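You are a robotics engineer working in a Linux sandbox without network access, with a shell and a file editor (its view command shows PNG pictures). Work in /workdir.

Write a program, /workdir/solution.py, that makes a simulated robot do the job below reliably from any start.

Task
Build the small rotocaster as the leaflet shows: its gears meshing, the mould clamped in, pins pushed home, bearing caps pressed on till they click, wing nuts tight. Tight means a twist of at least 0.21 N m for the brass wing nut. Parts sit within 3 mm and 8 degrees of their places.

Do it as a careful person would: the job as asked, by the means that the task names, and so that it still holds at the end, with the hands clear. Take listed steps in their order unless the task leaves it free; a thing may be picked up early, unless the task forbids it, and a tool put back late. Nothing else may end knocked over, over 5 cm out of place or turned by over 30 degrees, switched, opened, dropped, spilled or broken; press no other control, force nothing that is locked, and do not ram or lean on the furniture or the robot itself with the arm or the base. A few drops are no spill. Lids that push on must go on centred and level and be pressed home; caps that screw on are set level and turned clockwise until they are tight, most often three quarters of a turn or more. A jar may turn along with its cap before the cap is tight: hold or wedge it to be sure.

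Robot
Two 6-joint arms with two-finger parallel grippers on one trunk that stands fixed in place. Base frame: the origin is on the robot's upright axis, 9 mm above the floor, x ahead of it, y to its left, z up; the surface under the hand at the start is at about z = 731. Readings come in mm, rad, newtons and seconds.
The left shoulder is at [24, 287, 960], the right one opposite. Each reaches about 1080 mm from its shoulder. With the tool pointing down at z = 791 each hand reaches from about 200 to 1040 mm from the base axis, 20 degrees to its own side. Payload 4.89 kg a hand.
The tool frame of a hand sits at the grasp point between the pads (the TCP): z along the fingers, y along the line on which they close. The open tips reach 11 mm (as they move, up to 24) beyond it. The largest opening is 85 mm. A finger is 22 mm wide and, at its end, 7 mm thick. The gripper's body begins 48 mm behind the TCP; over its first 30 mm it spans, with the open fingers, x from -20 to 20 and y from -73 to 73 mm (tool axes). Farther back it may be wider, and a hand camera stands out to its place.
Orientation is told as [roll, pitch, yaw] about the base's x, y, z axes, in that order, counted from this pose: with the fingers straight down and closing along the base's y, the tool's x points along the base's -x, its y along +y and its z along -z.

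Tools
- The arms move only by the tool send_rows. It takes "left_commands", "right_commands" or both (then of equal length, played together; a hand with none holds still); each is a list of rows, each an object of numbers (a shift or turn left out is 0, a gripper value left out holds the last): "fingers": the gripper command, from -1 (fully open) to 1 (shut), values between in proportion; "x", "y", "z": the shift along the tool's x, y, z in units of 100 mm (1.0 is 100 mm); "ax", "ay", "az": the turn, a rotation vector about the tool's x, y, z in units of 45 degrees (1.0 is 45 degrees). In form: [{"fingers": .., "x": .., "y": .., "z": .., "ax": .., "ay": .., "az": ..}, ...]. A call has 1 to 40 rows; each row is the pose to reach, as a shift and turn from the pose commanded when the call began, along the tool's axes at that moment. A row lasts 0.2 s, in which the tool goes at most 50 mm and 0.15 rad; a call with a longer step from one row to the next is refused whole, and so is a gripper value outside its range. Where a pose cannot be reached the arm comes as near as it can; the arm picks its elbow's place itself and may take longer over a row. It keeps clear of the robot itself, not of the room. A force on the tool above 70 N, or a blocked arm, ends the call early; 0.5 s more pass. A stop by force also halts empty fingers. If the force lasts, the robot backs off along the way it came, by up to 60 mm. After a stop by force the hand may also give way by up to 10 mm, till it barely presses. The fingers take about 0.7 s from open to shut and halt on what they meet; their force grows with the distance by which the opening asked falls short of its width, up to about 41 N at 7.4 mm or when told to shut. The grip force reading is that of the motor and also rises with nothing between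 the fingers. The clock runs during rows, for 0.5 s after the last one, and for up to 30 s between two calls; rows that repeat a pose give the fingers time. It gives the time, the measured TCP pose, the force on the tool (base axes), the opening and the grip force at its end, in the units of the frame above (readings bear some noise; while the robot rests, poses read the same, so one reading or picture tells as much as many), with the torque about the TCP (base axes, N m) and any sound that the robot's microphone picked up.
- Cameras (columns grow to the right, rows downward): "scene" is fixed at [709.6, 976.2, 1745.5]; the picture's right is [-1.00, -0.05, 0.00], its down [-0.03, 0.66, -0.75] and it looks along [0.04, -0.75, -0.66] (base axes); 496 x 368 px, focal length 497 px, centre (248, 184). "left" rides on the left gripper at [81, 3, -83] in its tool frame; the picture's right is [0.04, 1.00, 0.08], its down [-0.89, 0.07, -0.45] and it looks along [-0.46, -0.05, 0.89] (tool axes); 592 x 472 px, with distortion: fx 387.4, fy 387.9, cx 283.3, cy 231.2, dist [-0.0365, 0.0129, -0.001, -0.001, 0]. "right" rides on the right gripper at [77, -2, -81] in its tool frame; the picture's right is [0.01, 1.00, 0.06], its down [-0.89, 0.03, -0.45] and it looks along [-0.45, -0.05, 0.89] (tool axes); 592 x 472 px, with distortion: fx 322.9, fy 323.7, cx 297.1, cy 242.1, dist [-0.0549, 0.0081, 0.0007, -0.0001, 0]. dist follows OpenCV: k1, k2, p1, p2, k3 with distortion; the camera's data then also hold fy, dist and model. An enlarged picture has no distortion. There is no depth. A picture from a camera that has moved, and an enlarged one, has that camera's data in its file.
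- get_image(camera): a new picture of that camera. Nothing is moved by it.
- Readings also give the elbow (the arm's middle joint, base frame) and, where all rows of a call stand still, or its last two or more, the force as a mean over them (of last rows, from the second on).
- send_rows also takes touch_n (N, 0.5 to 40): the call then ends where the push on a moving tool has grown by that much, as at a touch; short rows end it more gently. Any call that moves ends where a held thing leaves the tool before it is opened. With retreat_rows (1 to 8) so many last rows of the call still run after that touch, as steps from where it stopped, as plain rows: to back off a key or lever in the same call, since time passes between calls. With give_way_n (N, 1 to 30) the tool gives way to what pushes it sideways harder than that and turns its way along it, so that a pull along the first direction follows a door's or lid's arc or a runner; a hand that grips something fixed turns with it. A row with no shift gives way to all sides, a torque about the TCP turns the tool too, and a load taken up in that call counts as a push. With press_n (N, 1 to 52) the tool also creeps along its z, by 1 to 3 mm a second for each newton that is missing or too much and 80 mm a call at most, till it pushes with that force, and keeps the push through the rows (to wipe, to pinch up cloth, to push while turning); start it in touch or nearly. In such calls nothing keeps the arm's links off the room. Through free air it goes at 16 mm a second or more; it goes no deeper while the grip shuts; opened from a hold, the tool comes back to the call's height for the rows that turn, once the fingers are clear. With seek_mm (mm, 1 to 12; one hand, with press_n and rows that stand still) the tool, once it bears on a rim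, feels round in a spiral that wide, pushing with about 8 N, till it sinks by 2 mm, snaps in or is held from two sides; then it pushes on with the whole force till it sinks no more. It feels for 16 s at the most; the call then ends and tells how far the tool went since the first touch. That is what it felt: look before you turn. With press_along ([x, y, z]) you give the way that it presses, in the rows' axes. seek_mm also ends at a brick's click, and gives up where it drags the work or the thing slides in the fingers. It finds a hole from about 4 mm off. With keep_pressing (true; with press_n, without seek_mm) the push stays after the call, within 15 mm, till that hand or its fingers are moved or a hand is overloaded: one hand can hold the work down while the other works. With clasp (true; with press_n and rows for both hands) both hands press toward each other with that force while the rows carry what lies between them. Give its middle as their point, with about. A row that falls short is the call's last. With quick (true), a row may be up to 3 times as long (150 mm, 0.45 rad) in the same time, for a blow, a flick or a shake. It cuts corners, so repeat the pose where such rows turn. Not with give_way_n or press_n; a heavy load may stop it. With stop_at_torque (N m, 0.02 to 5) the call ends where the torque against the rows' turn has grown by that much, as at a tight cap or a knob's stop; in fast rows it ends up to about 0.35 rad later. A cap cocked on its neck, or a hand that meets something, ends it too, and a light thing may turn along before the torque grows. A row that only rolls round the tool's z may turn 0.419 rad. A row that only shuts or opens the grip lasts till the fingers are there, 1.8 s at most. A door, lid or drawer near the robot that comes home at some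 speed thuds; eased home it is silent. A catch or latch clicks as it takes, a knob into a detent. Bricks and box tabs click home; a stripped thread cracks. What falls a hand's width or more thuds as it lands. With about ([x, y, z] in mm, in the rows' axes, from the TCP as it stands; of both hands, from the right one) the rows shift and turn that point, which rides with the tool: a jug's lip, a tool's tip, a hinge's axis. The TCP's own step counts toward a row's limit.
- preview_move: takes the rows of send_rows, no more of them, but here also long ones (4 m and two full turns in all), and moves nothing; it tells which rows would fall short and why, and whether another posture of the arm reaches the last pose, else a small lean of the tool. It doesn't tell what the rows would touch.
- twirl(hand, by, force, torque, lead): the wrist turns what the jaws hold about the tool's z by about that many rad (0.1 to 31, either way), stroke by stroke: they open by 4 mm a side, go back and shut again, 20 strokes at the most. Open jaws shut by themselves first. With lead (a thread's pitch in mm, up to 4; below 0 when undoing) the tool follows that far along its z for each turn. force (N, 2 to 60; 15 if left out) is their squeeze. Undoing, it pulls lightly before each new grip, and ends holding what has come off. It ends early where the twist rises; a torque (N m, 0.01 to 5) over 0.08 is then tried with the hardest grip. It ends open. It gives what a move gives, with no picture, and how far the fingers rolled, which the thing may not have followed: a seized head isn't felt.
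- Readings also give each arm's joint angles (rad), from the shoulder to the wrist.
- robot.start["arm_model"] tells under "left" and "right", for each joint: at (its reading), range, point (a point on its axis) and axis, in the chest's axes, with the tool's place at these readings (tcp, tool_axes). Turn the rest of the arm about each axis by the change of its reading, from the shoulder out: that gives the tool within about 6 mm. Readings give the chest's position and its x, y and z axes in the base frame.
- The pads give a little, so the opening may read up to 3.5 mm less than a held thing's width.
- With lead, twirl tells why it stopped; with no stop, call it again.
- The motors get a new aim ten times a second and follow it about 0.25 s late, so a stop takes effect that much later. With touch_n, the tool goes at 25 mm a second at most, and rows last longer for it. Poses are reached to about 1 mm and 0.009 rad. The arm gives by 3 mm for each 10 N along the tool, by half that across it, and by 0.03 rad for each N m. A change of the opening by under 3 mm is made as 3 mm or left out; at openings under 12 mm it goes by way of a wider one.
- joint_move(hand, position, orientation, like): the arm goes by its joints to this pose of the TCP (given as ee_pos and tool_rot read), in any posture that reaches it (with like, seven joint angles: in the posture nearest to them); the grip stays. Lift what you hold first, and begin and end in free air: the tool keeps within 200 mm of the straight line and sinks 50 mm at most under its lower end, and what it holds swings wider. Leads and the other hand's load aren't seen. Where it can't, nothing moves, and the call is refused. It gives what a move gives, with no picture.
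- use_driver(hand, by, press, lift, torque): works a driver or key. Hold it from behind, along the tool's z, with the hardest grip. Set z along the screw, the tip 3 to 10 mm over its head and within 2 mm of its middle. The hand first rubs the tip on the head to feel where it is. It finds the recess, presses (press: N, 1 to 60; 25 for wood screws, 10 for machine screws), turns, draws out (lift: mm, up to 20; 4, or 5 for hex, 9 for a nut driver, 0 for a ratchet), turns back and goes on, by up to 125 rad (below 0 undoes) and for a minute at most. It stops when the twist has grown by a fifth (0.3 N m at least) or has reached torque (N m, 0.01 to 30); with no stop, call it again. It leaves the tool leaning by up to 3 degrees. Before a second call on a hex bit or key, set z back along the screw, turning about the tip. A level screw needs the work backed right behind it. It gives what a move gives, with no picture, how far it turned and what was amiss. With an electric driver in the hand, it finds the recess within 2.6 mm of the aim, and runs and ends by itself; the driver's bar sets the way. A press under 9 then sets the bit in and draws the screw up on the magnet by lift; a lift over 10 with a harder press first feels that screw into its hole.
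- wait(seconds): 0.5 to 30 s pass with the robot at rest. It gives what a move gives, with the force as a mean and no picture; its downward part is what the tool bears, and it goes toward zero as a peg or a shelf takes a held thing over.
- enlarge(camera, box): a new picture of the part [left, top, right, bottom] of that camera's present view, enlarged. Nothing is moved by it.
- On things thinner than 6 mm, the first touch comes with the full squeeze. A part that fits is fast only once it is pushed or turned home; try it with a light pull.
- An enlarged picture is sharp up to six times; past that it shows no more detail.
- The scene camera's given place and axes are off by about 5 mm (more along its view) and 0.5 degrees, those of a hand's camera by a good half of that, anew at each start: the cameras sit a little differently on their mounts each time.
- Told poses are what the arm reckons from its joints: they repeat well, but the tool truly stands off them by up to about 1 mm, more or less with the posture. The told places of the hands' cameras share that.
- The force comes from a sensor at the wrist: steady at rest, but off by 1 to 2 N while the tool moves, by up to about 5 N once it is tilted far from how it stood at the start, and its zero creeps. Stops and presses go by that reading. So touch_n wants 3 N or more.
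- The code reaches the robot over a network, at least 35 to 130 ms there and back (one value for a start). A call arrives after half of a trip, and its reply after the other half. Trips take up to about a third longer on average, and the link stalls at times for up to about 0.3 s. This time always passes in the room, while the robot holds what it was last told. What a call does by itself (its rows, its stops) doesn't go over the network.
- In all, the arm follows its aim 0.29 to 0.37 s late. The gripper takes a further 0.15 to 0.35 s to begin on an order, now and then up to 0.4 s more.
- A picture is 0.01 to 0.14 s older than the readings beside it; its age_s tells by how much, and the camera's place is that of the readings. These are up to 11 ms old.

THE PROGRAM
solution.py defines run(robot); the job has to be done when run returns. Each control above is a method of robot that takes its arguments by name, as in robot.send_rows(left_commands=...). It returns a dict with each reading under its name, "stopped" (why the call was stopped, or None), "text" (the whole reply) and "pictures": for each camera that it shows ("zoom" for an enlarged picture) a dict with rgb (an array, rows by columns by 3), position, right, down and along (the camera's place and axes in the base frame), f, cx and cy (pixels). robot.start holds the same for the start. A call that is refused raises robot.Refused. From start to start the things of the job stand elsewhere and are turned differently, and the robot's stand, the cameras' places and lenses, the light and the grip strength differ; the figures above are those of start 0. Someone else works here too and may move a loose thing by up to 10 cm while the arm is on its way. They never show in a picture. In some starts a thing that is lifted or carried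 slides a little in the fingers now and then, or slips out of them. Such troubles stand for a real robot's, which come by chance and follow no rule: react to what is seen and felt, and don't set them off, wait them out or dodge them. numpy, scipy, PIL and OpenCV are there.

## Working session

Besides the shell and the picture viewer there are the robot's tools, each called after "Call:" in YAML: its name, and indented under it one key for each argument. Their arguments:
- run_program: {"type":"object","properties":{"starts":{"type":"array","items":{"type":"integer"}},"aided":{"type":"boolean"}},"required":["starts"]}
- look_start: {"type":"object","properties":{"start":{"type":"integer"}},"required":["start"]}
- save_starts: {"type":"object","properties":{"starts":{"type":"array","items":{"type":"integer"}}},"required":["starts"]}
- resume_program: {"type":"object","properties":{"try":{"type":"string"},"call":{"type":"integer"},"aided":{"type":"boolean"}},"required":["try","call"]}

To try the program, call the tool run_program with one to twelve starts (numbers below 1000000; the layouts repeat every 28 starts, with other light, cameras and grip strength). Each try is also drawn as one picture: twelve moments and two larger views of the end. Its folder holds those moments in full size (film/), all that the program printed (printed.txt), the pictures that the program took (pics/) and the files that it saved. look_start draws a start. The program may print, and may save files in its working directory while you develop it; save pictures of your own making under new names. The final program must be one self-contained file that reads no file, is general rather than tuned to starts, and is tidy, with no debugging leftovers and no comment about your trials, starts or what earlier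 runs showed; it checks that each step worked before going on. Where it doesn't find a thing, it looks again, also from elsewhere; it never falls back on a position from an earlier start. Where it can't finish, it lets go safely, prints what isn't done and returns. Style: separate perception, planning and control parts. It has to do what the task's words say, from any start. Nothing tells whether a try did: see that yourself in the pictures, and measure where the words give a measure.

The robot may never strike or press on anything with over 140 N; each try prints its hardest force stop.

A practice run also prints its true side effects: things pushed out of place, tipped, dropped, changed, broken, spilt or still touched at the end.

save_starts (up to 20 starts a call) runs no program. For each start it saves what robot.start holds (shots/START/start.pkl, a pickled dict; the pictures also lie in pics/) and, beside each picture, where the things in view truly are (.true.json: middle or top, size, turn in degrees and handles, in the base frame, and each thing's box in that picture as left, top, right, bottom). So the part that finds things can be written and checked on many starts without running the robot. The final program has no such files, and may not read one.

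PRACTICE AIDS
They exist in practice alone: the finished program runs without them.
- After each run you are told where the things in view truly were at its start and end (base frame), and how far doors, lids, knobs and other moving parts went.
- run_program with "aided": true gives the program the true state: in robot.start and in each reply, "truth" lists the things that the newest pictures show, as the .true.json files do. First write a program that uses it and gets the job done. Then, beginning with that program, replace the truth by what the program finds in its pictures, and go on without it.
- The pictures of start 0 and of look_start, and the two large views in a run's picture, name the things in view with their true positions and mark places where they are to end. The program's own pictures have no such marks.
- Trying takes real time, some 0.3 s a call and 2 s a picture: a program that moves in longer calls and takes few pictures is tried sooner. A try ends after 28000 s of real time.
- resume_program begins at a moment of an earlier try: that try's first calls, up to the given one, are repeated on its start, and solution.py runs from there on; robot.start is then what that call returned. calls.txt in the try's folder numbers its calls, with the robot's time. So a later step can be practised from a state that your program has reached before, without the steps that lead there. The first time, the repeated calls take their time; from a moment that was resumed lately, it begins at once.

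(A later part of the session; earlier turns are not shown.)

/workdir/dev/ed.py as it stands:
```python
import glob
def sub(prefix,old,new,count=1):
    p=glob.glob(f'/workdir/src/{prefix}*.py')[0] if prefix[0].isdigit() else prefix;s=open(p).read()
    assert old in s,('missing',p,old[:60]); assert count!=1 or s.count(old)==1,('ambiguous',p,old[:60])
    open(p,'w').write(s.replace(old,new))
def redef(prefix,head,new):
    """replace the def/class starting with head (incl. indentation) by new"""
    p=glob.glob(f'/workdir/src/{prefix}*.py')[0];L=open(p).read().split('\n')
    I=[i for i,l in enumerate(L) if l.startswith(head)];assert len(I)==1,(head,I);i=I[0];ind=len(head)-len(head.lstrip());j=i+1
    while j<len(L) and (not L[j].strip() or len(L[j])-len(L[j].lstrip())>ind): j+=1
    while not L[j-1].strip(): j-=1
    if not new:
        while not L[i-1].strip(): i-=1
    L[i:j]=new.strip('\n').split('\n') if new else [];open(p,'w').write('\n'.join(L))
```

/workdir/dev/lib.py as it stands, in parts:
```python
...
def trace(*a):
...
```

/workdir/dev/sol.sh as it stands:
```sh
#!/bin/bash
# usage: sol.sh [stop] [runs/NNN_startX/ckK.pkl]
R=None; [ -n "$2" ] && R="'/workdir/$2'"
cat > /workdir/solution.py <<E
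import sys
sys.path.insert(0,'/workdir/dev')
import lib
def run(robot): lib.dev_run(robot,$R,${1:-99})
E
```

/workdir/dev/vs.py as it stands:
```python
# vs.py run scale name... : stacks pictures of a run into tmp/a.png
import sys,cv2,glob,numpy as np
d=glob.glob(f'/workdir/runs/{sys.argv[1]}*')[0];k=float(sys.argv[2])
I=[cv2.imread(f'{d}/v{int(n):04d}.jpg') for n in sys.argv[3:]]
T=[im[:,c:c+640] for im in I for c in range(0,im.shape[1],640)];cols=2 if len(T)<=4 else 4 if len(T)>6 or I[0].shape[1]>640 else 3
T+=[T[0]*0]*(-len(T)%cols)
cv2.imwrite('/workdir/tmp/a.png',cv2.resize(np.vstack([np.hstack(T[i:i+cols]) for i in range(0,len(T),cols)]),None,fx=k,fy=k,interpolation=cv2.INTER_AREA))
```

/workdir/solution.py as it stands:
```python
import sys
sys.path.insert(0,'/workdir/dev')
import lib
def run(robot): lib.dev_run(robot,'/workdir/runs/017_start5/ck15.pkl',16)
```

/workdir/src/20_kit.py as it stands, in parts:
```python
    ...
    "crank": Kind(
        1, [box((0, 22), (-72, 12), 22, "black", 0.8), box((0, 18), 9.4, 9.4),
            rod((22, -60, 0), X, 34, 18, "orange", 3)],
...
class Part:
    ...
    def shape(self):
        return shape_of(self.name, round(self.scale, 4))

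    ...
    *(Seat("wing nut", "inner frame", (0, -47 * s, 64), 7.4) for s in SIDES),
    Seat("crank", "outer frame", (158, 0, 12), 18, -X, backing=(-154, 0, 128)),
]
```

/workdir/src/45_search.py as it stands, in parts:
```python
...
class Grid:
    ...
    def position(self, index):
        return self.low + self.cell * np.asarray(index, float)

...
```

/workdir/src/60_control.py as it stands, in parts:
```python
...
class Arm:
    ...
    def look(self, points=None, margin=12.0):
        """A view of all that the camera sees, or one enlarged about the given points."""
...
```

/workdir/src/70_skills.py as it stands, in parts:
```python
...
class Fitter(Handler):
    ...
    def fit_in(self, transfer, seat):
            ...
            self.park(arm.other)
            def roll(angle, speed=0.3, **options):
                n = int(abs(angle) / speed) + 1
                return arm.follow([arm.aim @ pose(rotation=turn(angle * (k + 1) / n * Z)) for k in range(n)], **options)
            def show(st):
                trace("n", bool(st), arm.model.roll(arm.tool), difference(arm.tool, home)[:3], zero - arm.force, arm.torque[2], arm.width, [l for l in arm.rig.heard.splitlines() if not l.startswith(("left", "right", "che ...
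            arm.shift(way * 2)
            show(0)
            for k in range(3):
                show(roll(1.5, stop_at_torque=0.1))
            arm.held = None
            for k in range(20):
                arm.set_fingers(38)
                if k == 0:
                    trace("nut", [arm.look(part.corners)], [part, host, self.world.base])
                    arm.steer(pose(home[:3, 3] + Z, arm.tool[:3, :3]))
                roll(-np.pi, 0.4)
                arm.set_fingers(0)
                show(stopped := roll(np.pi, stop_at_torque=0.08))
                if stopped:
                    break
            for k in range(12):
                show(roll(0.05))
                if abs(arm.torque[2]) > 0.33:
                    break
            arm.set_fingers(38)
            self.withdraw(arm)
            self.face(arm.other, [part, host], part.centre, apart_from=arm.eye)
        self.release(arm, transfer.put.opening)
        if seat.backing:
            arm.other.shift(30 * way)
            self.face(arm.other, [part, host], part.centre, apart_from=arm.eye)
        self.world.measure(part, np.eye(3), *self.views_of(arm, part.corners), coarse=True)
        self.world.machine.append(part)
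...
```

Call:
resume_program:
  try: "017_start5"
  call: 570

```text
start 5: the program ran to its end; ended at 1051 s after 99 calls; force stops 0; side effects: none; picture: runs/018_start5/film.png
truly, at the start (base frame, mm): caster base middle [873.0, -34.0, 774.0], turned -92.0 degrees; caster upright middle [926.0, -463.0, 808.0], turned 12.0 degrees; locking pin middle [641.0, 154.0, 757.0], turned -86.0 degrees; loading rest middle [848.0, -373.0, 800.0], turned -9.0 degrees; caster upright middle [951.0, -257.0, 808.0], turned -165.0 degrees; locking pin middle [644.0, -5.0, 757.0], turned -82.0 degrees; loading rest middle [898.0, -307.0, 800.0], turned 14.0 degrees; outer frame middle [844.0, 240.0, 765.0], turned 7.0 degrees; inner frame middle [700.0, -340.0, 782.0], turned 164.0 degrees; trial mould middle [758.0, -543.0, 770.0], turned -67.0 degrees; clamp bar middle [741.0, 23.0, 754.0], turned -12.0 degrees; caster crank middle [832.0, 408.0, 759.0], turned 71.0 degrees; long bearing cap middle [659.0, -111.0, 756.0], turned 167.0 degrees; long bearing cap middle [690.0, 376.0, 756.0], turned 122.0 degrees; short bearing cap middle [834.0, -252.0, 756.0], turned -116.0 degrees; short bearing cap middle [999.0, 1.0, 756.0], turned -100.0 degrees
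truly, at the end (base frame, mm): caster base middle [783.0, -50.0, 774.0], turned -91.0 degrees; caster upright middle [782.0, -187.0, 827.0], turned 90.0 degrees; locking pin middle [782.0, -201.0, 786.0], turned -172.0 degrees; loading rest middle [782.0, -97.0, 809.0], turned -91.0 degrees; caster upright middle [783.0, 88.0, 827.0], turned -90.0 degrees; loading rest middle [783.0, -2.0, 809.0], turned 89.0 degrees; outer frame middle [771.0, -39.0, 876.0], turned 90.0 degrees; inner frame middle [770.0, -48.0, 894.0], turned 90.0 degrees; trial mould middle [782.0, -44.0, 888.0], turned 89.0 degrees; clamp bar middle [920.0, 391.0, 754.0], turned 120.0 degrees; caster crank middle [832.0, 408.0, 759.0], turned 71.0 degrees; long bearing cap middle [782.0, -187.0, 885.0], turned 89.0 degrees; long bearing cap middle [783.0, 88.0, 885.0], turned 89.0 degrees; short bearing cap middle [851.0, -49.0, 891.0], turned 91.0 degrees; short bearing cap middle [714.0, -49.0, 891.0], turned -89.0 degrees; brass wing nut middle [827.0, -48.0, 928.0], turned -149.0 degrees
[573] confirm wing nut 0.76 v0573
[576] grip wing nut right 12.9 13.08 [-0.58 -0.38 -0.    0.    0.   -0.  ]
[581] measure [77, 23, 64, 43, 97, 81, 90, 25, 77, 93, 34] v0581
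[581] line up [-1.08 -1.94 13.53] [-1.38 -1.72 -0.88]
[586] measure [77, 12, 62, 91, 79, 91, 29, 60, 83, 30] v0586
[586] line up [ 0.08 -0.17  0.39] [-0.81 -1.17  0.63]
[592] measure [76, 22, 10, 62, 92, 79, 91, 41, 64, 82, 30] v0592
[592] line up [0.27 0.03 0.79] [-0.87 -1.61 -0.09]
[595] measure [75, 10, 54, 89, 80, 91, 94, 69, 85, 35] v0595
[595] line up [-0.25  0.43 -0.69] [-0.11 -0.02 -0.05]
[600] in True [ 0.2  -0.19  7.04] [] [0.4 0.1 1.2]
[602] nut v0602
[604] n False -2.34 [-0.1  -0.29  7.04] [ 0.5  0.6 -4.4] -0.02 12.9 []
[605] n False -0.84 [ 1.8  -0.29  7.84] [-1.1  0.9 -5.2] 0.02 12.9 []
[606] n False 0.66 [ 1.   -0.09  6.64] [ 0.1  0.4 -5.2] 0.01 12.9 []
[607] n False 2.16 [1.5  0.21 7.14] [-1.5  0.  -5. ] 0.01 12.9 []
[609] nut v0609
[613] n False 2.16 [-0.8   0.61 -0.46] [-1.7  0.8 -1.8] 0.01 12.9 []
[617] n False 2.16 [-1.5   0.41 -0.86] [-0.8  0.4 -3.1] 0.02 12.9 []
[621] n False 2.15 [-0.9   0.31 -0.56] [-2.3  0.3 -1.2] 0.0 12.1 []
[625] n False 2.16 [-0.6   0.31 -0.76] [-2.  -0.4 -1.2] 0.01 12.1 []
[629] n False 2.16 [-1.1   0.31 -0.56] [-2.5  0.4 -1.8] -0.01 12.1 []
[633] n False 2.16 [-0.6   0.31 -0.46] [-2.8 -0.5 -2.2] 0.0 12.1 []
[637] n False 2.16 [-0.7   0.21 -0.86] [-1.6  0.5 -1.8] -0.01 12.1 []
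[641] n False 2.16 [-0.8   0.01 -0.66] [-1.5 -0.8 -1.3] -0.02 12.1 []
[645] n False 2.16 [-0.5   0.51 -0.66] [-2.   0.3 -2.5] -0.01 12.1 []
[649] n False 2.16 [-1.2   0.21 -0.56] [-3.2  0.2 -1.7] 0.0 12.1 []
[653] n False 2.16 [-0.4   0.11 -0.36] [-2.  -0.9 -2.1] 0.01 12.1 []
[657] n True -0.76 [-1.1   0.01 -0.66] [ 0.1  0.2 -0.7] -0.09 12.5 []
[658] n False -0.72 [-0.6  -0.09 -0.86] [-0.5 -0.8  0.3] 0.08 12.5 []
[659] n False -0.67 [-0.9   0.11 -1.06] [ 0.3  0.  -0.6] 0.09 12.5 []
[660] n False -0.62 [-0.6   0.11 -0.96] [-0.2  0.4 -0.7] 0.09 12.5 []
[661] n False -0.56 [-0.8   0.11 -1.06] [-0.4  0.1 -0.2] 0.1 12.5 []
[662] n False -0.53 [-0.3  -0.09 -0.86] [-2.2  0.1 -0.2] 0.6 12.5 []
[669] measure [38, 92, 85, 94, 82, 25] v0669
[669] seated [ 1.03 -5.51  6.49] [  8.05  -6.81 -19.88]
== ck16 call 669 t 1051 real 551
```

```bash
cd /workdir; for r in 011 016 017 018; do f=runs/${r}_start5/calls.txt; echo $r $(head -1 $f) ... $(tail -1 $f); done; python3 dev/vs.py 018 0.6 595 602 609 669; ls runs/018_start5 | head -30
```

```text
011 1 2.2 s send_rows ... 169 237.2 s enlarge
016 1 2.2 s send_rows ... 397 589.1 s enlarge
017 1 2.2 s send_rows ... 570 869.5 s enlarge
018 1 2.2 s send_rows ... 669 1050.8 s enlarge
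calls.txt
ck16.pkl
d0581.pkl
d0586.pkl
d0592.pkl
d0595.pkl
d0669.pkl
film
film.png
pics
printed.txt
solution.py
v0573.jpg
v0581.jpg
v0586.jpg
v0592.jpg
v0595.jpg
v0602.jpg
v0609.jpg
v0669.jpg
```

View /workdir/tmp/a.png

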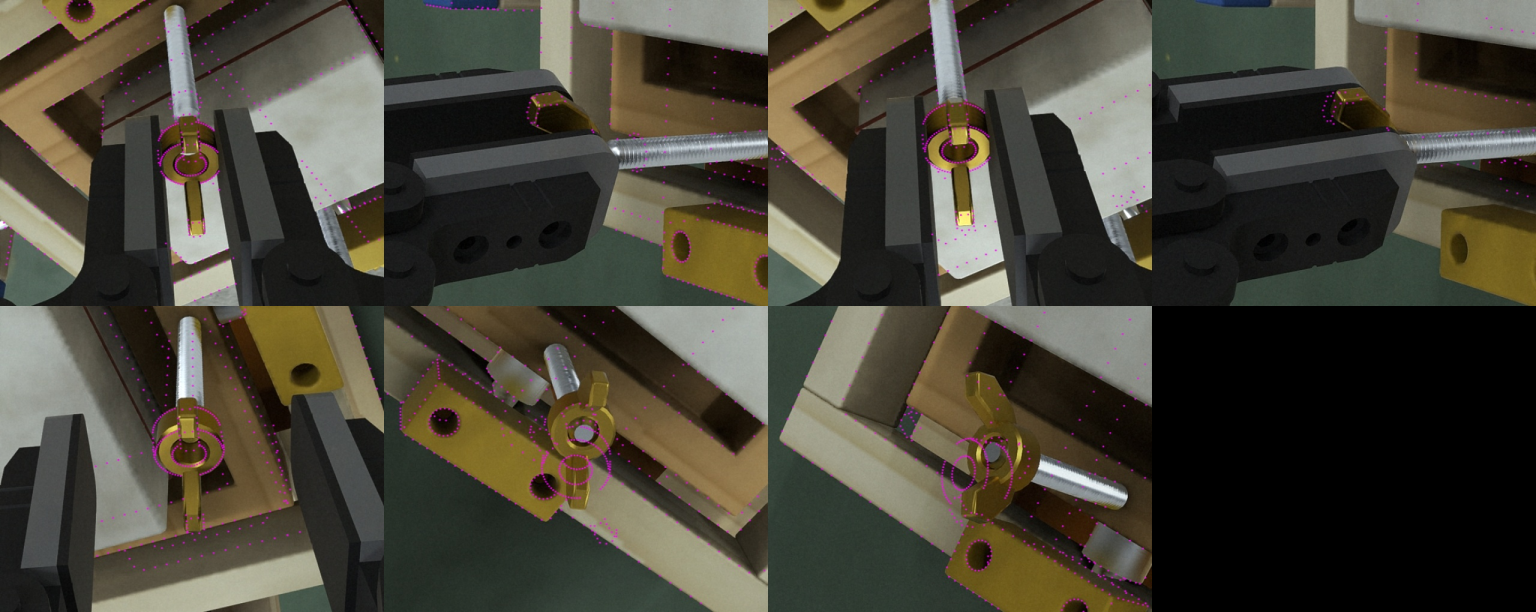

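```bash
cd /workdir
cat > /tmp/e.py <<'EOF'
import sys; sys.path.insert(0,'/workdir/dev')
from ed import *
sub('70','''                show(stopped := roll(np.pi, stop_at_torque=0.08))
                if stopped:
                    break
            for k in range(12):
                show(roll(0.05))
                if abs(arm.torque[2]) > 0.33:
                    break
''','''                if roll(np.pi, stop_at_torque=0.05):
                    trace(k)
                    show(1)
                    break
            log = []
            for k in range(90):
                roll(0.009)
                log.append(f"{arm.torque[2]:.2f}" + (arm.rig.heard.split("heard:")[1][:10] if "heard:" in arm.rig.heard else ""))
                if abs(arm.torque[2]) > (0.33 if seat.position[1] > 0 else 3) or "heard" in arm.rig.heard:
                    break
            trace(*log, arm.width)
''')
sub('70','''            for k in range(3):
                show(roll(1.5, stop_at_torque=0.1))''','''            show(roll(4.5, stop_at_torque=0.1))''')
EOF
python3 /tmp/e.py; dev/sol.sh 18 runs/017_start5/ck15.pkl
```

```text
(no output)
```

Call:
resume_program:
  try: "017_start5"
  call: 570

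```text
start 5: the program crashed; ended at 1194 s after 272 calls; force stops 0; side effects: none; picture: runs/019_start5/film.png
truly, at the start (base frame, mm): caster base middle [873.0, -34.0, 774.0], turned -92.0 degrees; caster upright middle [926.0, -463.0, 808.0], turned 12.0 degrees; locking pin middle [641.0, 154.0, 757.0], turned -86.0 degrees; loading rest middle [848.0, -373.0, 800.0], turned -9.0 degrees; caster upright middle [951.0, -257.0, 808.0], turned -165.0 degrees; locking pin middle [644.0, -5.0, 757.0], turned -82.0 degrees; loading rest middle [898.0, -307.0, 800.0], turned 14.0 degrees; outer frame middle [844.0, 240.0, 765.0], turned 7.0 degrees; inner frame middle [700.0, -340.0, 782.0], turned 164.0 degrees; trial mould middle [758.0, -543.0, 770.0], turned -67.0 degrees; clamp bar middle [741.0, 23.0, 754.0], turned -12.0 degrees; caster crank middle [832.0, 408.0, 759.0], turned 71.0 degrees; long bearing cap middle [659.0, -111.0, 756.0], turned 167.0 degrees; long bearing cap middle [690.0, 376.0, 756.0], turned 122.0 degrees; short bearing cap middle [834.0, -252.0, 756.0], turned -116.0 degrees; short bearing cap middle [999.0, 1.0, 756.0], turned -100.0 degrees
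truly, at the end (base frame, mm): caster base middle [783.0, -50.0, 774.0], turned -91.0 degrees; caster upright middle [782.0, -187.0, 827.0], turned 89.0 degrees; locking pin middle [782.0, -201.0, 786.0], turned -8.0 degrees; loading rest middle [782.0, -97.0, 809.0], turned -91.0 degrees; caster upright middle [784.0, 88.0, 827.0], turned -91.0 degrees; locking pin middle [783.0, 102.0, 786.0], turned -8.0 degrees; loading rest middle [783.0, -2.0, 809.0], turned 89.0 degrees; outer frame middle [773.0, -39.0, 876.0], turned 89.0 degrees; inner frame middle [772.0, -48.0, 894.0], turned 89.0 degrees; trial mould middle [785.0, -44.0, 888.0], turned 89.0 degrees; clamp bar middle [920.0, 391.0, 754.0], turned 120.0 degrees; caster crank middle [796.0, 158.0, 759.0], turned -50.0 degrees; long bearing cap middle [782.0, -187.0, 885.0], turned 89.0 degrees; long bearing cap middle [784.0, 88.0, 885.0], turned 89.0 degrees; short bearing cap middle [852.0, -49.0, 891.0], turned 91.0 degrees; short bearing cap middle [715.0, -48.0, 891.0], turned -90.0 degrees
.01 0.01 0.02 0.01 -0.01 0.03 0.01 0.01 0.01 0.00 0.01 0.01 0.01 0.02 -0.01 0.01 0.02 0.00 0.00 0.01 0.02 0.01 0.01 0.00 0.01 0.01 0.02 0.00 0.00 0.01 0.01 12.9
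[835] measure [69, 81, 92, 94, 93, 90, 58, 24] v0835
[835] seated [-0.1  -0.13  3.5 ] [  0.76   1.3  -78.46]
== ck17 call 835 t 1174 real 411
[837] confirm crank 0.79 v0837
[840] grip crank left 16.8 17.06 [-0.02 -0.38 -0.   -0.    0.    0.  ]
[842] setback the left arm was stopped on its way: stopped in row 24 (left hand): the held thing left the tool; the commanded pose is now the measured one
Traceback (most recent call last):
  File "solution.py", line 4, in run
    def run(robot): lib.dev_run(robot,'/workdir/runs/017_start5/ck15.pkl',18)
                    ~~~~~~~~~~~^^^^^^^^^^^^^^^^^^^^^^^^^^^^^^^^^^^^^^^^^^^^^^
  File "/workdir/dev/lib.py", line 49, in dev_run
    try: dev_job(robot,resume).work()
         ~~~~~~~~~~~~~~~~~~~~~~~~~~^^
  File "/workdir/src/80_job.py", line 65, in work
    self.persist(self.build, seat)
    ~~~~~~~~~~~~^^^^^^^^^^^^^^^^^^
  File "/workdir/src/80_job.py", line 51, in persist
    return step(*arguments)
  File "/workdir/src/80_job.py", line 39, in build
    return self.fitter.fit_in(min(filter(None, transfers), key=lambda transfer: transfer.cost), seat)
           ~~~~~~~~~~~~~~~~~~^^^^^^^^^^^^^^^^^^^^^^^^^^^^^^^^^^^^^^^^^^^^^^^^^^^^^^^^^^^^^^^^^^^^^^^^
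  File "/workdir/src/70_skills.py", line 115, in fit_in
    home, way = self.bring(transfer, seat), seat.direction(host)
                ~~~~~~~~~~^^^^^^^^^^^^^^^^
  File "/workdir/src/70_skills.py", line 98, in bring
    self.travel(arm, shifted(transfer.put.tool, -seat.direction(host) * (seat.depth + 20)))
    ~~~~~~~~~~~^^^^^^^^^^^^^^^^^^^^^^^^^^^^^^^^^^^^^^^^^^^^^^^^^^^^^^^^^^^^^^^^^^^^^^^^^^^^
  File "/workdir/src/65_looking.py", line 45, in travel
    if not self.try_travel(arm, goal, opening) and not (self.park(arm.other) and self.try_travel(arm, goal, opening)):
           ~~~~~~~~~~~~~~~^^^^^^^^^^^^^^^^^^^^
  File "/workdir/src/65_looking.py", line 38, in try_travel
    raise Setback(f"the {arm.hand} arm was stopped on its way: {stopped}")
lib.Setback: the left arm was stopped on its way: stopped in row 24 (left hand): the held thing left the tool; the commanded pose is now the measured one
```

```bash
cd /workdir; grep -v "confirm\|measure" runs/019_start5/printed.txt | sed '/ck17/q' | cut -c1-520; python3 dev/vs.py 019 0.6 835 837
```

```text
[576] grip wing nut right 12.9 13.08 [-0.54 -0.26 -0.    0.    0.   -0.  ]
[581] line up [-0.75 -1.95 14.12] [-2.76 -4.36 -0.59]
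[586] line up [-0.12 -0.04  0.07] [-0.31 -0.29  0.31]
[587] in True [-0.11  0.22  6.94] [] [-0.6 -0.3  1.3]
[589] nut v0589
[591] n False -2.34 [-0.11  0.32  6.94] [-0.7 -0.5 -4.3] 0.0 12.9 []
[592] n False 2.15 [1.69 0.32 7.44] [-0.5 -0.1 -4.2] 0.01 12.9 []
[594] nut v0594
[598] 0
[598] n True 1.18 [0.29 0.22 1.84] [ 0.9  0.5 -1.3] -0.01 12.9 []
[688] 0.00 0.02 0.00 0.01 0.02 0.00 0.03 0.03 0.01 0.01 0.02 0.02 0.01 0.02 0.01 0.02 0.03 0.01 -0.01 0.02 0.00 0.01 0.00 0.02 0.02 0.01 0.01 0.02 0.01 0.02 0.00 0.02 0.02 0.01 0.01 0.02 0.02 0.00 0.01 -0.04 0.01 0.01 0.00 0.02 0.00 0.02 0.00 0.00 0.02 0.02 0.02 0.01 0.01 0.01 0.01 0.00 0.01 0.03 0.04 0.03 0.02 0.02 -0.01 0.03 0.02 0.03 0.03 0.04 0.03 0.02 0.00 0.01 0.02 0.01 0.02 0.01 0.00 0.02 0.00 0.01 0.01 0.01 0.01 0.01 0.02 0.01 0.00 0.01 0.01 0.00 12.9
[695] seated [-0.48  0.46  4.78] [  5.84  -5.13 -13.07]
== ck16 call 695 t 1008 real 191
[700] grip wing nut left 12.9 13.08 [ 0.12 -0.52 -0.    0.   -0.    0.01]
[706] line up [ 0.82  3.73 15.45] [ 0.65  0.37 -0.74]
[710] line up [-0.03  0.89 -0.42] [ 1.03  0.52 -0.06]
[714] line up [-0.04 -0.33 -0.01] [-0.47  0.24 -0.07]
[715] in True [-0.05 -0.38  5.73] [] [-0.4 -0.1  1.3]
[717] nut v0717
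[719] n False -1.99 [-0.35 -0.28  5.73] [ 0.4  0.2 -3. ] 0.02 12.9 []
[720] n False 2.51 [ 0.05 -0.48  5.03] [ 0.3 -0.1 -2. ] 0.02 12.9 []
[722] nut v0722
[738] 3
[738] n True 1.25 [ 0.25 -0.08  0.23] [0.7 0.4 0.6] -0.01 12.9 []
[828] 0.00 0.02 0.02 0.02 0.02 0.02 0.02 0.02 0.02 0.01 0.02 0.02 0.01 0.01 0.01 0.01 0.02 0.01 0.00 0.00 0.02 0.01 0.01 0.01 0.01 0.01 0.02 0.01 0.02 0.02 0.02 0.02 0.01 -0.02 0.01 0.03 0.02 0.00 0.01 0.01 0.00 0.03 0.01 0.02 0.01 0.00 0.02 0.00 0.02 0.02 0.01 0.01 0.01 0.00 0.03 0.03 0.00 0.01 0.02 0.01 0.01 0.02 0.01 -0.01 0.03 0.01 0.01 0.01 0.00 0.01 0.01 0.01 0.02 -0.01 0.01 0.02 0.00 0.00 0.01 0.02 0.01 0.01 0.00 0.01 0.01 0.02 0.00 0.00 0.01 0.01 12.9
[835] seated [-0.1  -0.13  3.5 ] [  0.76   1.3  -78.46]
== ck17 call 835 t 1174 real 411
```

View /workdir/runs/019_start5/film.png

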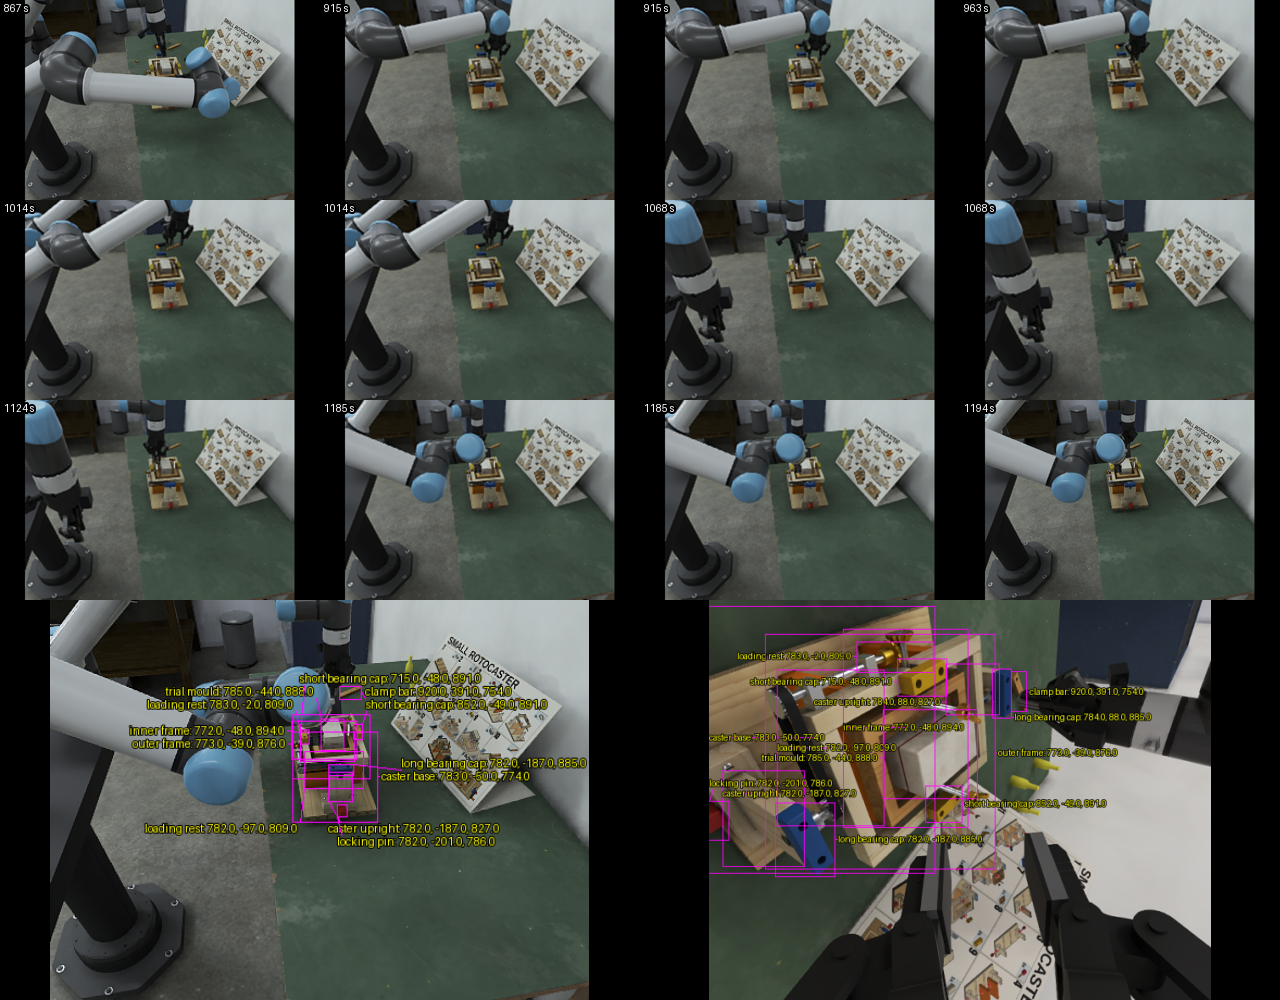

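```bash
cd /workdir; cat > /tmp/e.py <<'EOF'
import sys; sys.path.insert(0,'/workdir/dev')
from ed import *
sub('70','stop_at_torque=0.05','stop_at_torque=0.08')
sub('70','''                roll(0.009)
''','''                roll(0.009 if 0.12 < arm.torque[2] < 0.8 else 0.018)
''')
sub('70','for k in range(90):','for k in range(45):')
EOF
python3 /tmp/e.py; dev/sol.sh 18 runs/017_start5/ck15.pkl
```

```text
(no output)
```

Call:
resume_program:
  try: "017_start5"
  call: 570

```text
start 5: the program ran to its end; ended at 1309 s after 272 calls; force stops 0; side effects: none; picture: runs/020_start5/film.png
truly, at the start (base frame, mm): caster base middle [873.0, -34.0, 774.0], turned -92.0 degrees; caster upright middle [926.0, -463.0, 808.0], turned 12.0 degrees; locking pin middle [641.0, 154.0, 757.0], turned -86.0 degrees; loading rest middle [848.0, -373.0, 800.0], turned -9.0 degrees; caster upright middle [951.0, -257.0, 808.0], turned -165.0 degrees; locking pin middle [644.0, -5.0, 757.0], turned -82.0 degrees; loading rest middle [898.0, -307.0, 800.0], turned 14.0 degrees; outer frame middle [844.0, 240.0, 765.0], turned 7.0 degrees; inner frame middle [700.0, -340.0, 782.0], turned 164.0 degrees; trial mould middle [758.0, -543.0, 770.0], turned -67.0 degrees; clamp bar middle [741.0, 23.0, 754.0], turned -12.0 degrees; caster crank middle [832.0, 408.0, 759.0], turned 71.0 degrees; long bearing cap middle [659.0, -111.0, 756.0], turned 167.0 degrees; long bearing cap middle [690.0, 376.0, 756.0], turned 122.0 degrees; short bearing cap middle [834.0, -252.0, 756.0], turned -116.0 degrees; short bearing cap middle [999.0, 1.0, 756.0], turned -100.0 degrees
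truly, at the end (base frame, mm): caster base middle [783.0, -57.0, 774.0], turned -91.0 degrees; caster upright middle [781.0, -194.0, 827.0], turned 89.0 degrees; locking pin middle [782.0, -208.0, 786.0], turned -9.0 degrees; loading rest middle [782.0, -104.0, 809.0], turned -91.0 degrees; caster upright middle [785.0, 80.0, 827.0], turned -91.0 degrees; locking pin middle [785.0, 96.0, 786.0], turned -8.0 degrees; loading rest middle [784.0, -10.0, 809.0], turned 89.0 degrees; outer frame middle [771.0, -46.0, 876.0], turned 89.0 degrees; inner frame middle [771.0, -55.0, 894.0], turned 89.0 degrees; trial mould middle [783.0, -52.0, 888.0], turned 89.0 degrees; clamp bar middle [920.0, 391.0, 754.0], turned 120.0 degrees; caster crank middle [813.0, 123.0, 868.0], turned 180.0 degrees; long bearing cap middle [781.0, -192.0, 885.0], turned 89.0 degrees; long bearing cap middle [785.0, 80.0, 885.0], turned 89.0 degrees; short bearing cap middle [851.0, -57.0, 891.0], turned 91.0 degrees; short bearing cap middle [714.0, -55.0, 891.0], turned -90.0 degrees
4.84] [ 1.  -0.2 -2.1] 0.02 12.9 []
[609] nut v0609
[657] 11
[657] n True -0.47 [0.14 0.11 1.24] [ 1.4 -1.  -1.1] -0.07 12.9 []
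[702] 0.04 0.07 0.06 0.06 0.08 0.07 0.09 0.08 0.09 0.09 0.07 0.09 0.09 0.13 0.17 0.38 0.39 0.40 0.38 0.38 0.38 0.37 0.37 0.36 0.37 0.34 0.34 0.34 0.32 0.31 0.30 0.27 0.26 0.27 0.25 0.23 0.24 0.21 0.20 0.19 0.20 0.19 0.18 0.18 0.17 12.5
[709] measure [46, 64, 85, 87, 81, 96, 50, 29] v0709
[709] seated [ 0.68 -2.56  0.64] [  4.33  -1.71 -18.59]
== ck16 call 709 t 1076 real 228
[711] confirm wing nut 0.71 v0711
[714] grip wing nut left 12.9 13.08 [ 0.28 -0.43 -0.    0.   -0.    0.01]
[720] measure [85, 76, 83, 84, 96, 85, 34] v0720
[720] line up [-1.24  1.35 13.81] [ 0.73 -0.    0.69]
[726] measure [85, 79, 67, 79, 93, 73, 31] v0726
[726] line up [0.11 0.03 1.26] [-0.21  0.62  0.04]
[727] in True [ 0.85 -0.36  6.71] [] [ 0.3 -1.3  1.3]
[729] nut v0729
[730] n False -1.97 [ 0.85 -0.36  6.71] [ 0.   0.7 -3.6] 0.0 12.9 []
[731] n False 2.52 [0.85 0.04 6.11] [-1.3  0.  -4.4] 0.02 12.9 []
[733] nut v0733
[781] 11
[781] n True -0.07 [-0.05 -0.46 -0.49] [-0.1  0.7 -0.1] -0.1 12.9 []
[796] 0.03 0.08 0.09 0.09 0.09 0.08 0.10 0.10 0.10 0.11 0.10 0.09 0.15 0.18 0.36 12.9
[803] measure [65, 67, 86, 93, 92, 93, 91, 31] v0803
[803] seated [ 0.41 -0.2   0.63] [ -0.03   3.95 -78.56]
== ck17 call 803 t 1240 real 392
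[805] confirm crank 0.78 v0805
[808] grip crank left 16.8 17.06 [ 0.03 -0.4  -0.   -0.    0.    0.  ]
[813] measure [87, 87, 87, 59, 67, 91, 97] v0813
[813] line up [ 0.52 15.62 -0.98] [-0.53 -0.71  0.48]
[818] measure [89, 92, 89, 60, 64, 89, 97] v0818
[818] line up [ 0.07 -0.37 -0.47] [ 0.1   0.13 -0.07]
[822] measure [89, 91, 90, 59, 64, 94, 97] v0822
[822] line up [-0.11 -0.18 -0.25] [-0.03  0.14 -0.08]
[825] in False [-0.32 -2.64 -0.2 ] [] [-0.49  0.85 -0.09]
[826] p [-0.42 -5.14 -0.4 ] [ 0.09 -5.15 -0.41] []
[827] p [ 0.08 -6.04 -0.2 ] [ -0.51 -11.55  -0.91] []
[828] p [ 0.58 -8.04 -0.2 ] [ -0.91 -16.85  -1.21] []
[829] p [ 1.08 -9.94 -0.3 ] [ -2.11 -21.25  -1.41] []
[830] p [  1.58 -11.84  -0.  ] [ -2.41 -25.55  -1.21] []
[831] p [  2.28 -14.14  -0.  ] [ -2.71 -29.65  -0.91] []
[832] p [  2.48 -16.04   0.4 ] [ -4.11 -34.55  -0.21] []
[833] p [  2.88 -18.44   0.5 ] [ -4.41 -38.95  -1.01] []
[834] p [  3.38 -19.54  -0.  ] [ -6.01 -44.25  -2.81] []
[835] p [  3.68 -22.14  -0.  ] [ -7.11 -49.45  -2.71] []
[842] measure [85, 71, 65, 21, 50, 87, 74] v0842
[842] seated [ 1.88  1.1  -1.36] [5.82 0.62 0.05]
== ck18 call 842 t 1308 real 458
```

```bash
cd /workdir; python3 -c "
import cv2
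im=cv2.imread('tmp/leaf3.png');print(im.shape);h,w=im.shape[:2]
cv2.imwrite('tmp/b.png',cv2.resize(im[int(h*.08):int(h*.45) if h>w*.6 else int(h*.95),w//2:],None,fx=1.6,fy=1.6,interpolation=cv2.INTER_CUBIC))"
cat > /tmp/e.py <<'EOF'
import sys; sys.path.insert(0,'/workdir/dev')
from ed import *
sub('70','''                roll(0.009 if 0.12 < arm.torque[2] < 0.8 else 0.018)
''','''                roll(0.018 if k < 32 else 0.08)
                if k % 6 == 0: trace("nut", k, [arm.look(part.corners, 6)], [self.world.base])
''')
sub('70','for k in range(45):','for k in range(48):')
sub('20','box((0, 18), 9.4, 9.4)','box((0, 16), 9, 9)')
sub('20','(158, 0, 12), 18, -X, backing=(-154, 0, 128))','(160, 0, 12), 16, -X, backing=(-166, 0, 41))')
EOF
python3 /tmp/e.py; dev/sol.sh 16 runs/017_start5/ck15.pkl
```

```text
(720, 1776, 3)
```

Call:
resume_program:
  try: "017_start5"
  call: 570

```text
start 5: the program ran to its end; ended at 1082 s after 145 calls; force stops 0; side effects: none; picture: runs/021_start5/film.png
truly, at the start (base frame, mm): caster base middle [873.0, -34.0, 774.0], turned -92.0 degrees; caster upright middle [926.0, -463.0, 808.0], turned 12.0 degrees; locking pin middle [641.0, 154.0, 757.0], turned -86.0 degrees; loading rest middle [848.0, -373.0, 800.0], turned -9.0 degrees; caster upright middle [951.0, -257.0, 808.0], turned -165.0 degrees; locking pin middle [644.0, -5.0, 757.0], turned -82.0 degrees; loading rest middle [898.0, -307.0, 800.0], turned 14.0 degrees; outer frame middle [844.0, 240.0, 765.0], turned 7.0 degrees; inner frame middle [700.0, -340.0, 782.0], turned 164.0 degrees; trial mould middle [758.0, -543.0, 770.0], turned -67.0 degrees; clamp bar middle [741.0, 23.0, 754.0], turned -12.0 degrees; caster crank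 middle [832.0, 408.0, 759.0], turned 71.0 degrees; long bearing cap middle [659.0, -111.0, 756.0], turned 167.0 degrees; long bearing cap middle [690.0, 376.0, 756.0], turned 122.0 degrees; short bearing cap middle [834.0, -252.0, 756.0], turned -116.0 degrees; short bearing cap middle [999.0, 1.0, 756.0], turned -100.0 degrees
truly, at the end (base frame, mm): caster base middle [795.0, -13.0, 774.0], turned -141.0 degrees; caster upright middle [689.0, -100.0, 827.0], turned 39.0 degrees; locking pin middle [678.0, -109.0, 786.0], turned 139.0 degrees; loading rest middle [758.0, -44.0, 809.0], turned -141.0 degrees; caster upright middle [903.0, 74.0, 827.0], turned -141.0 degrees; locking pin middle [913.0, 83.0, 786.0], turned -58.0 degrees; loading rest middle [832.0, 17.0, 809.0], turned 39.0 degrees; outer frame middle [798.0, 2.0, 876.0], turned 39.0 degrees; inner frame middle [791.0, -4.0, 894.0], turned 39.0 degrees; trial mould middle [801.0, -10.0, 888.0], turned 39.0 degrees; clamp bar middle [920.0, 391.0, 754.0], turned 120.0 degrees; caster crank middle [832.0, 408.0, 759.0], turned 71.0 degrees; long bearing cap middle [689.0, -100.0, 885.0], turned 39.0 degrees; long bearing cap middle [904.0, 74.0, 885.0], turned 38.0 degrees; short bearing cap middle [841.0, -65.0, 891.0], turned 40.0 degrees; short bearing cap middle [755.0, 41.0, 891.0], turned -140.0 degrees
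[573] confirm wing nut 0.72 v0573
[576] grip wing nut right 12.9 13.08 [-0.46 -0.17 -0.    0.    0.    0.  ]
[581] measure [77, 43, 36, 67, 43, 94, 83, 89, 27, 78, 89, 30] v0581
[581] line up [-1.01 -2.12 14.95] [-2.57 -4.43 -0.76]
[588] measure [76, 10, 54, 90, 81, 91, 41, 64, 85, 34] v0588
[588] line up [-0.4   0.64 -0.53] [-0.57 -0.61 -0.09]
[592] measure [77, 8, 57, 91, 81, 95, 92, 71, 84, 34] v0592
[592] line up [-0.49  0.18 -0.27] [0.03 0.05 0.07]
[596] measure [76, 8, 62, 94, 79, 91, 93, 75, 82, 36] v0596
[596] line up [-0.3   0.2   0.18] [-0.03 -0.08  0.15]
[597] in True [-0.47 -0.55  6.74] [] [ 0.6 -0.1  1.5]
[599] nut v0599
[601] n False -2.35 [-0.47 -0.65  6.74] [ 0.  -1.  -4.7] 0.01 12.9 []
[602] n False 2.15 [ 1.43 -0.35  7.14] [-1.4 -0.2 -4.5] 0.01 12.9 []
[604] nut v0604
[652] 11
[652] n True -0.74 [-0.67  0.35 -0.86] [0.5 0.  0.3] -0.1 12.5 []
[654] nut 0 v0654
[661] nut 6 v0661
[668] nut 12 v0668
[675] nut 18 v0675
[682] nut 24 v0682
[689] nut 30 v0689
[696] nut 36 v0696
[703] nut 42 v0703
[708] -0.01 0.07 0.10 0.09 0.08 0.10 0.08 0.09 0.10 0.09 0.10 0.31 0.53 0.63 0.66 0.68 0.67 0.64 0.62 0.60 0.59 0.55 0.56 0.52 0.53 0.52 0.48 0.47 0.46 0.40 0.42 0.40 0.31 0.22 0.23 0.75 1.35 1.08 1.24 1.29 1.32 1.48 1.36 1.21 1.19 1.47 1.46 1.17 12.9
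[715] measure [33, 0, 11, 0, 29, 19, 17, 23] v0715
[715] seated [ 0.99 -1.96 10.56] [  6.12  -5.45 -18.85]
== ck16 call 715 t 1082 real 244
```

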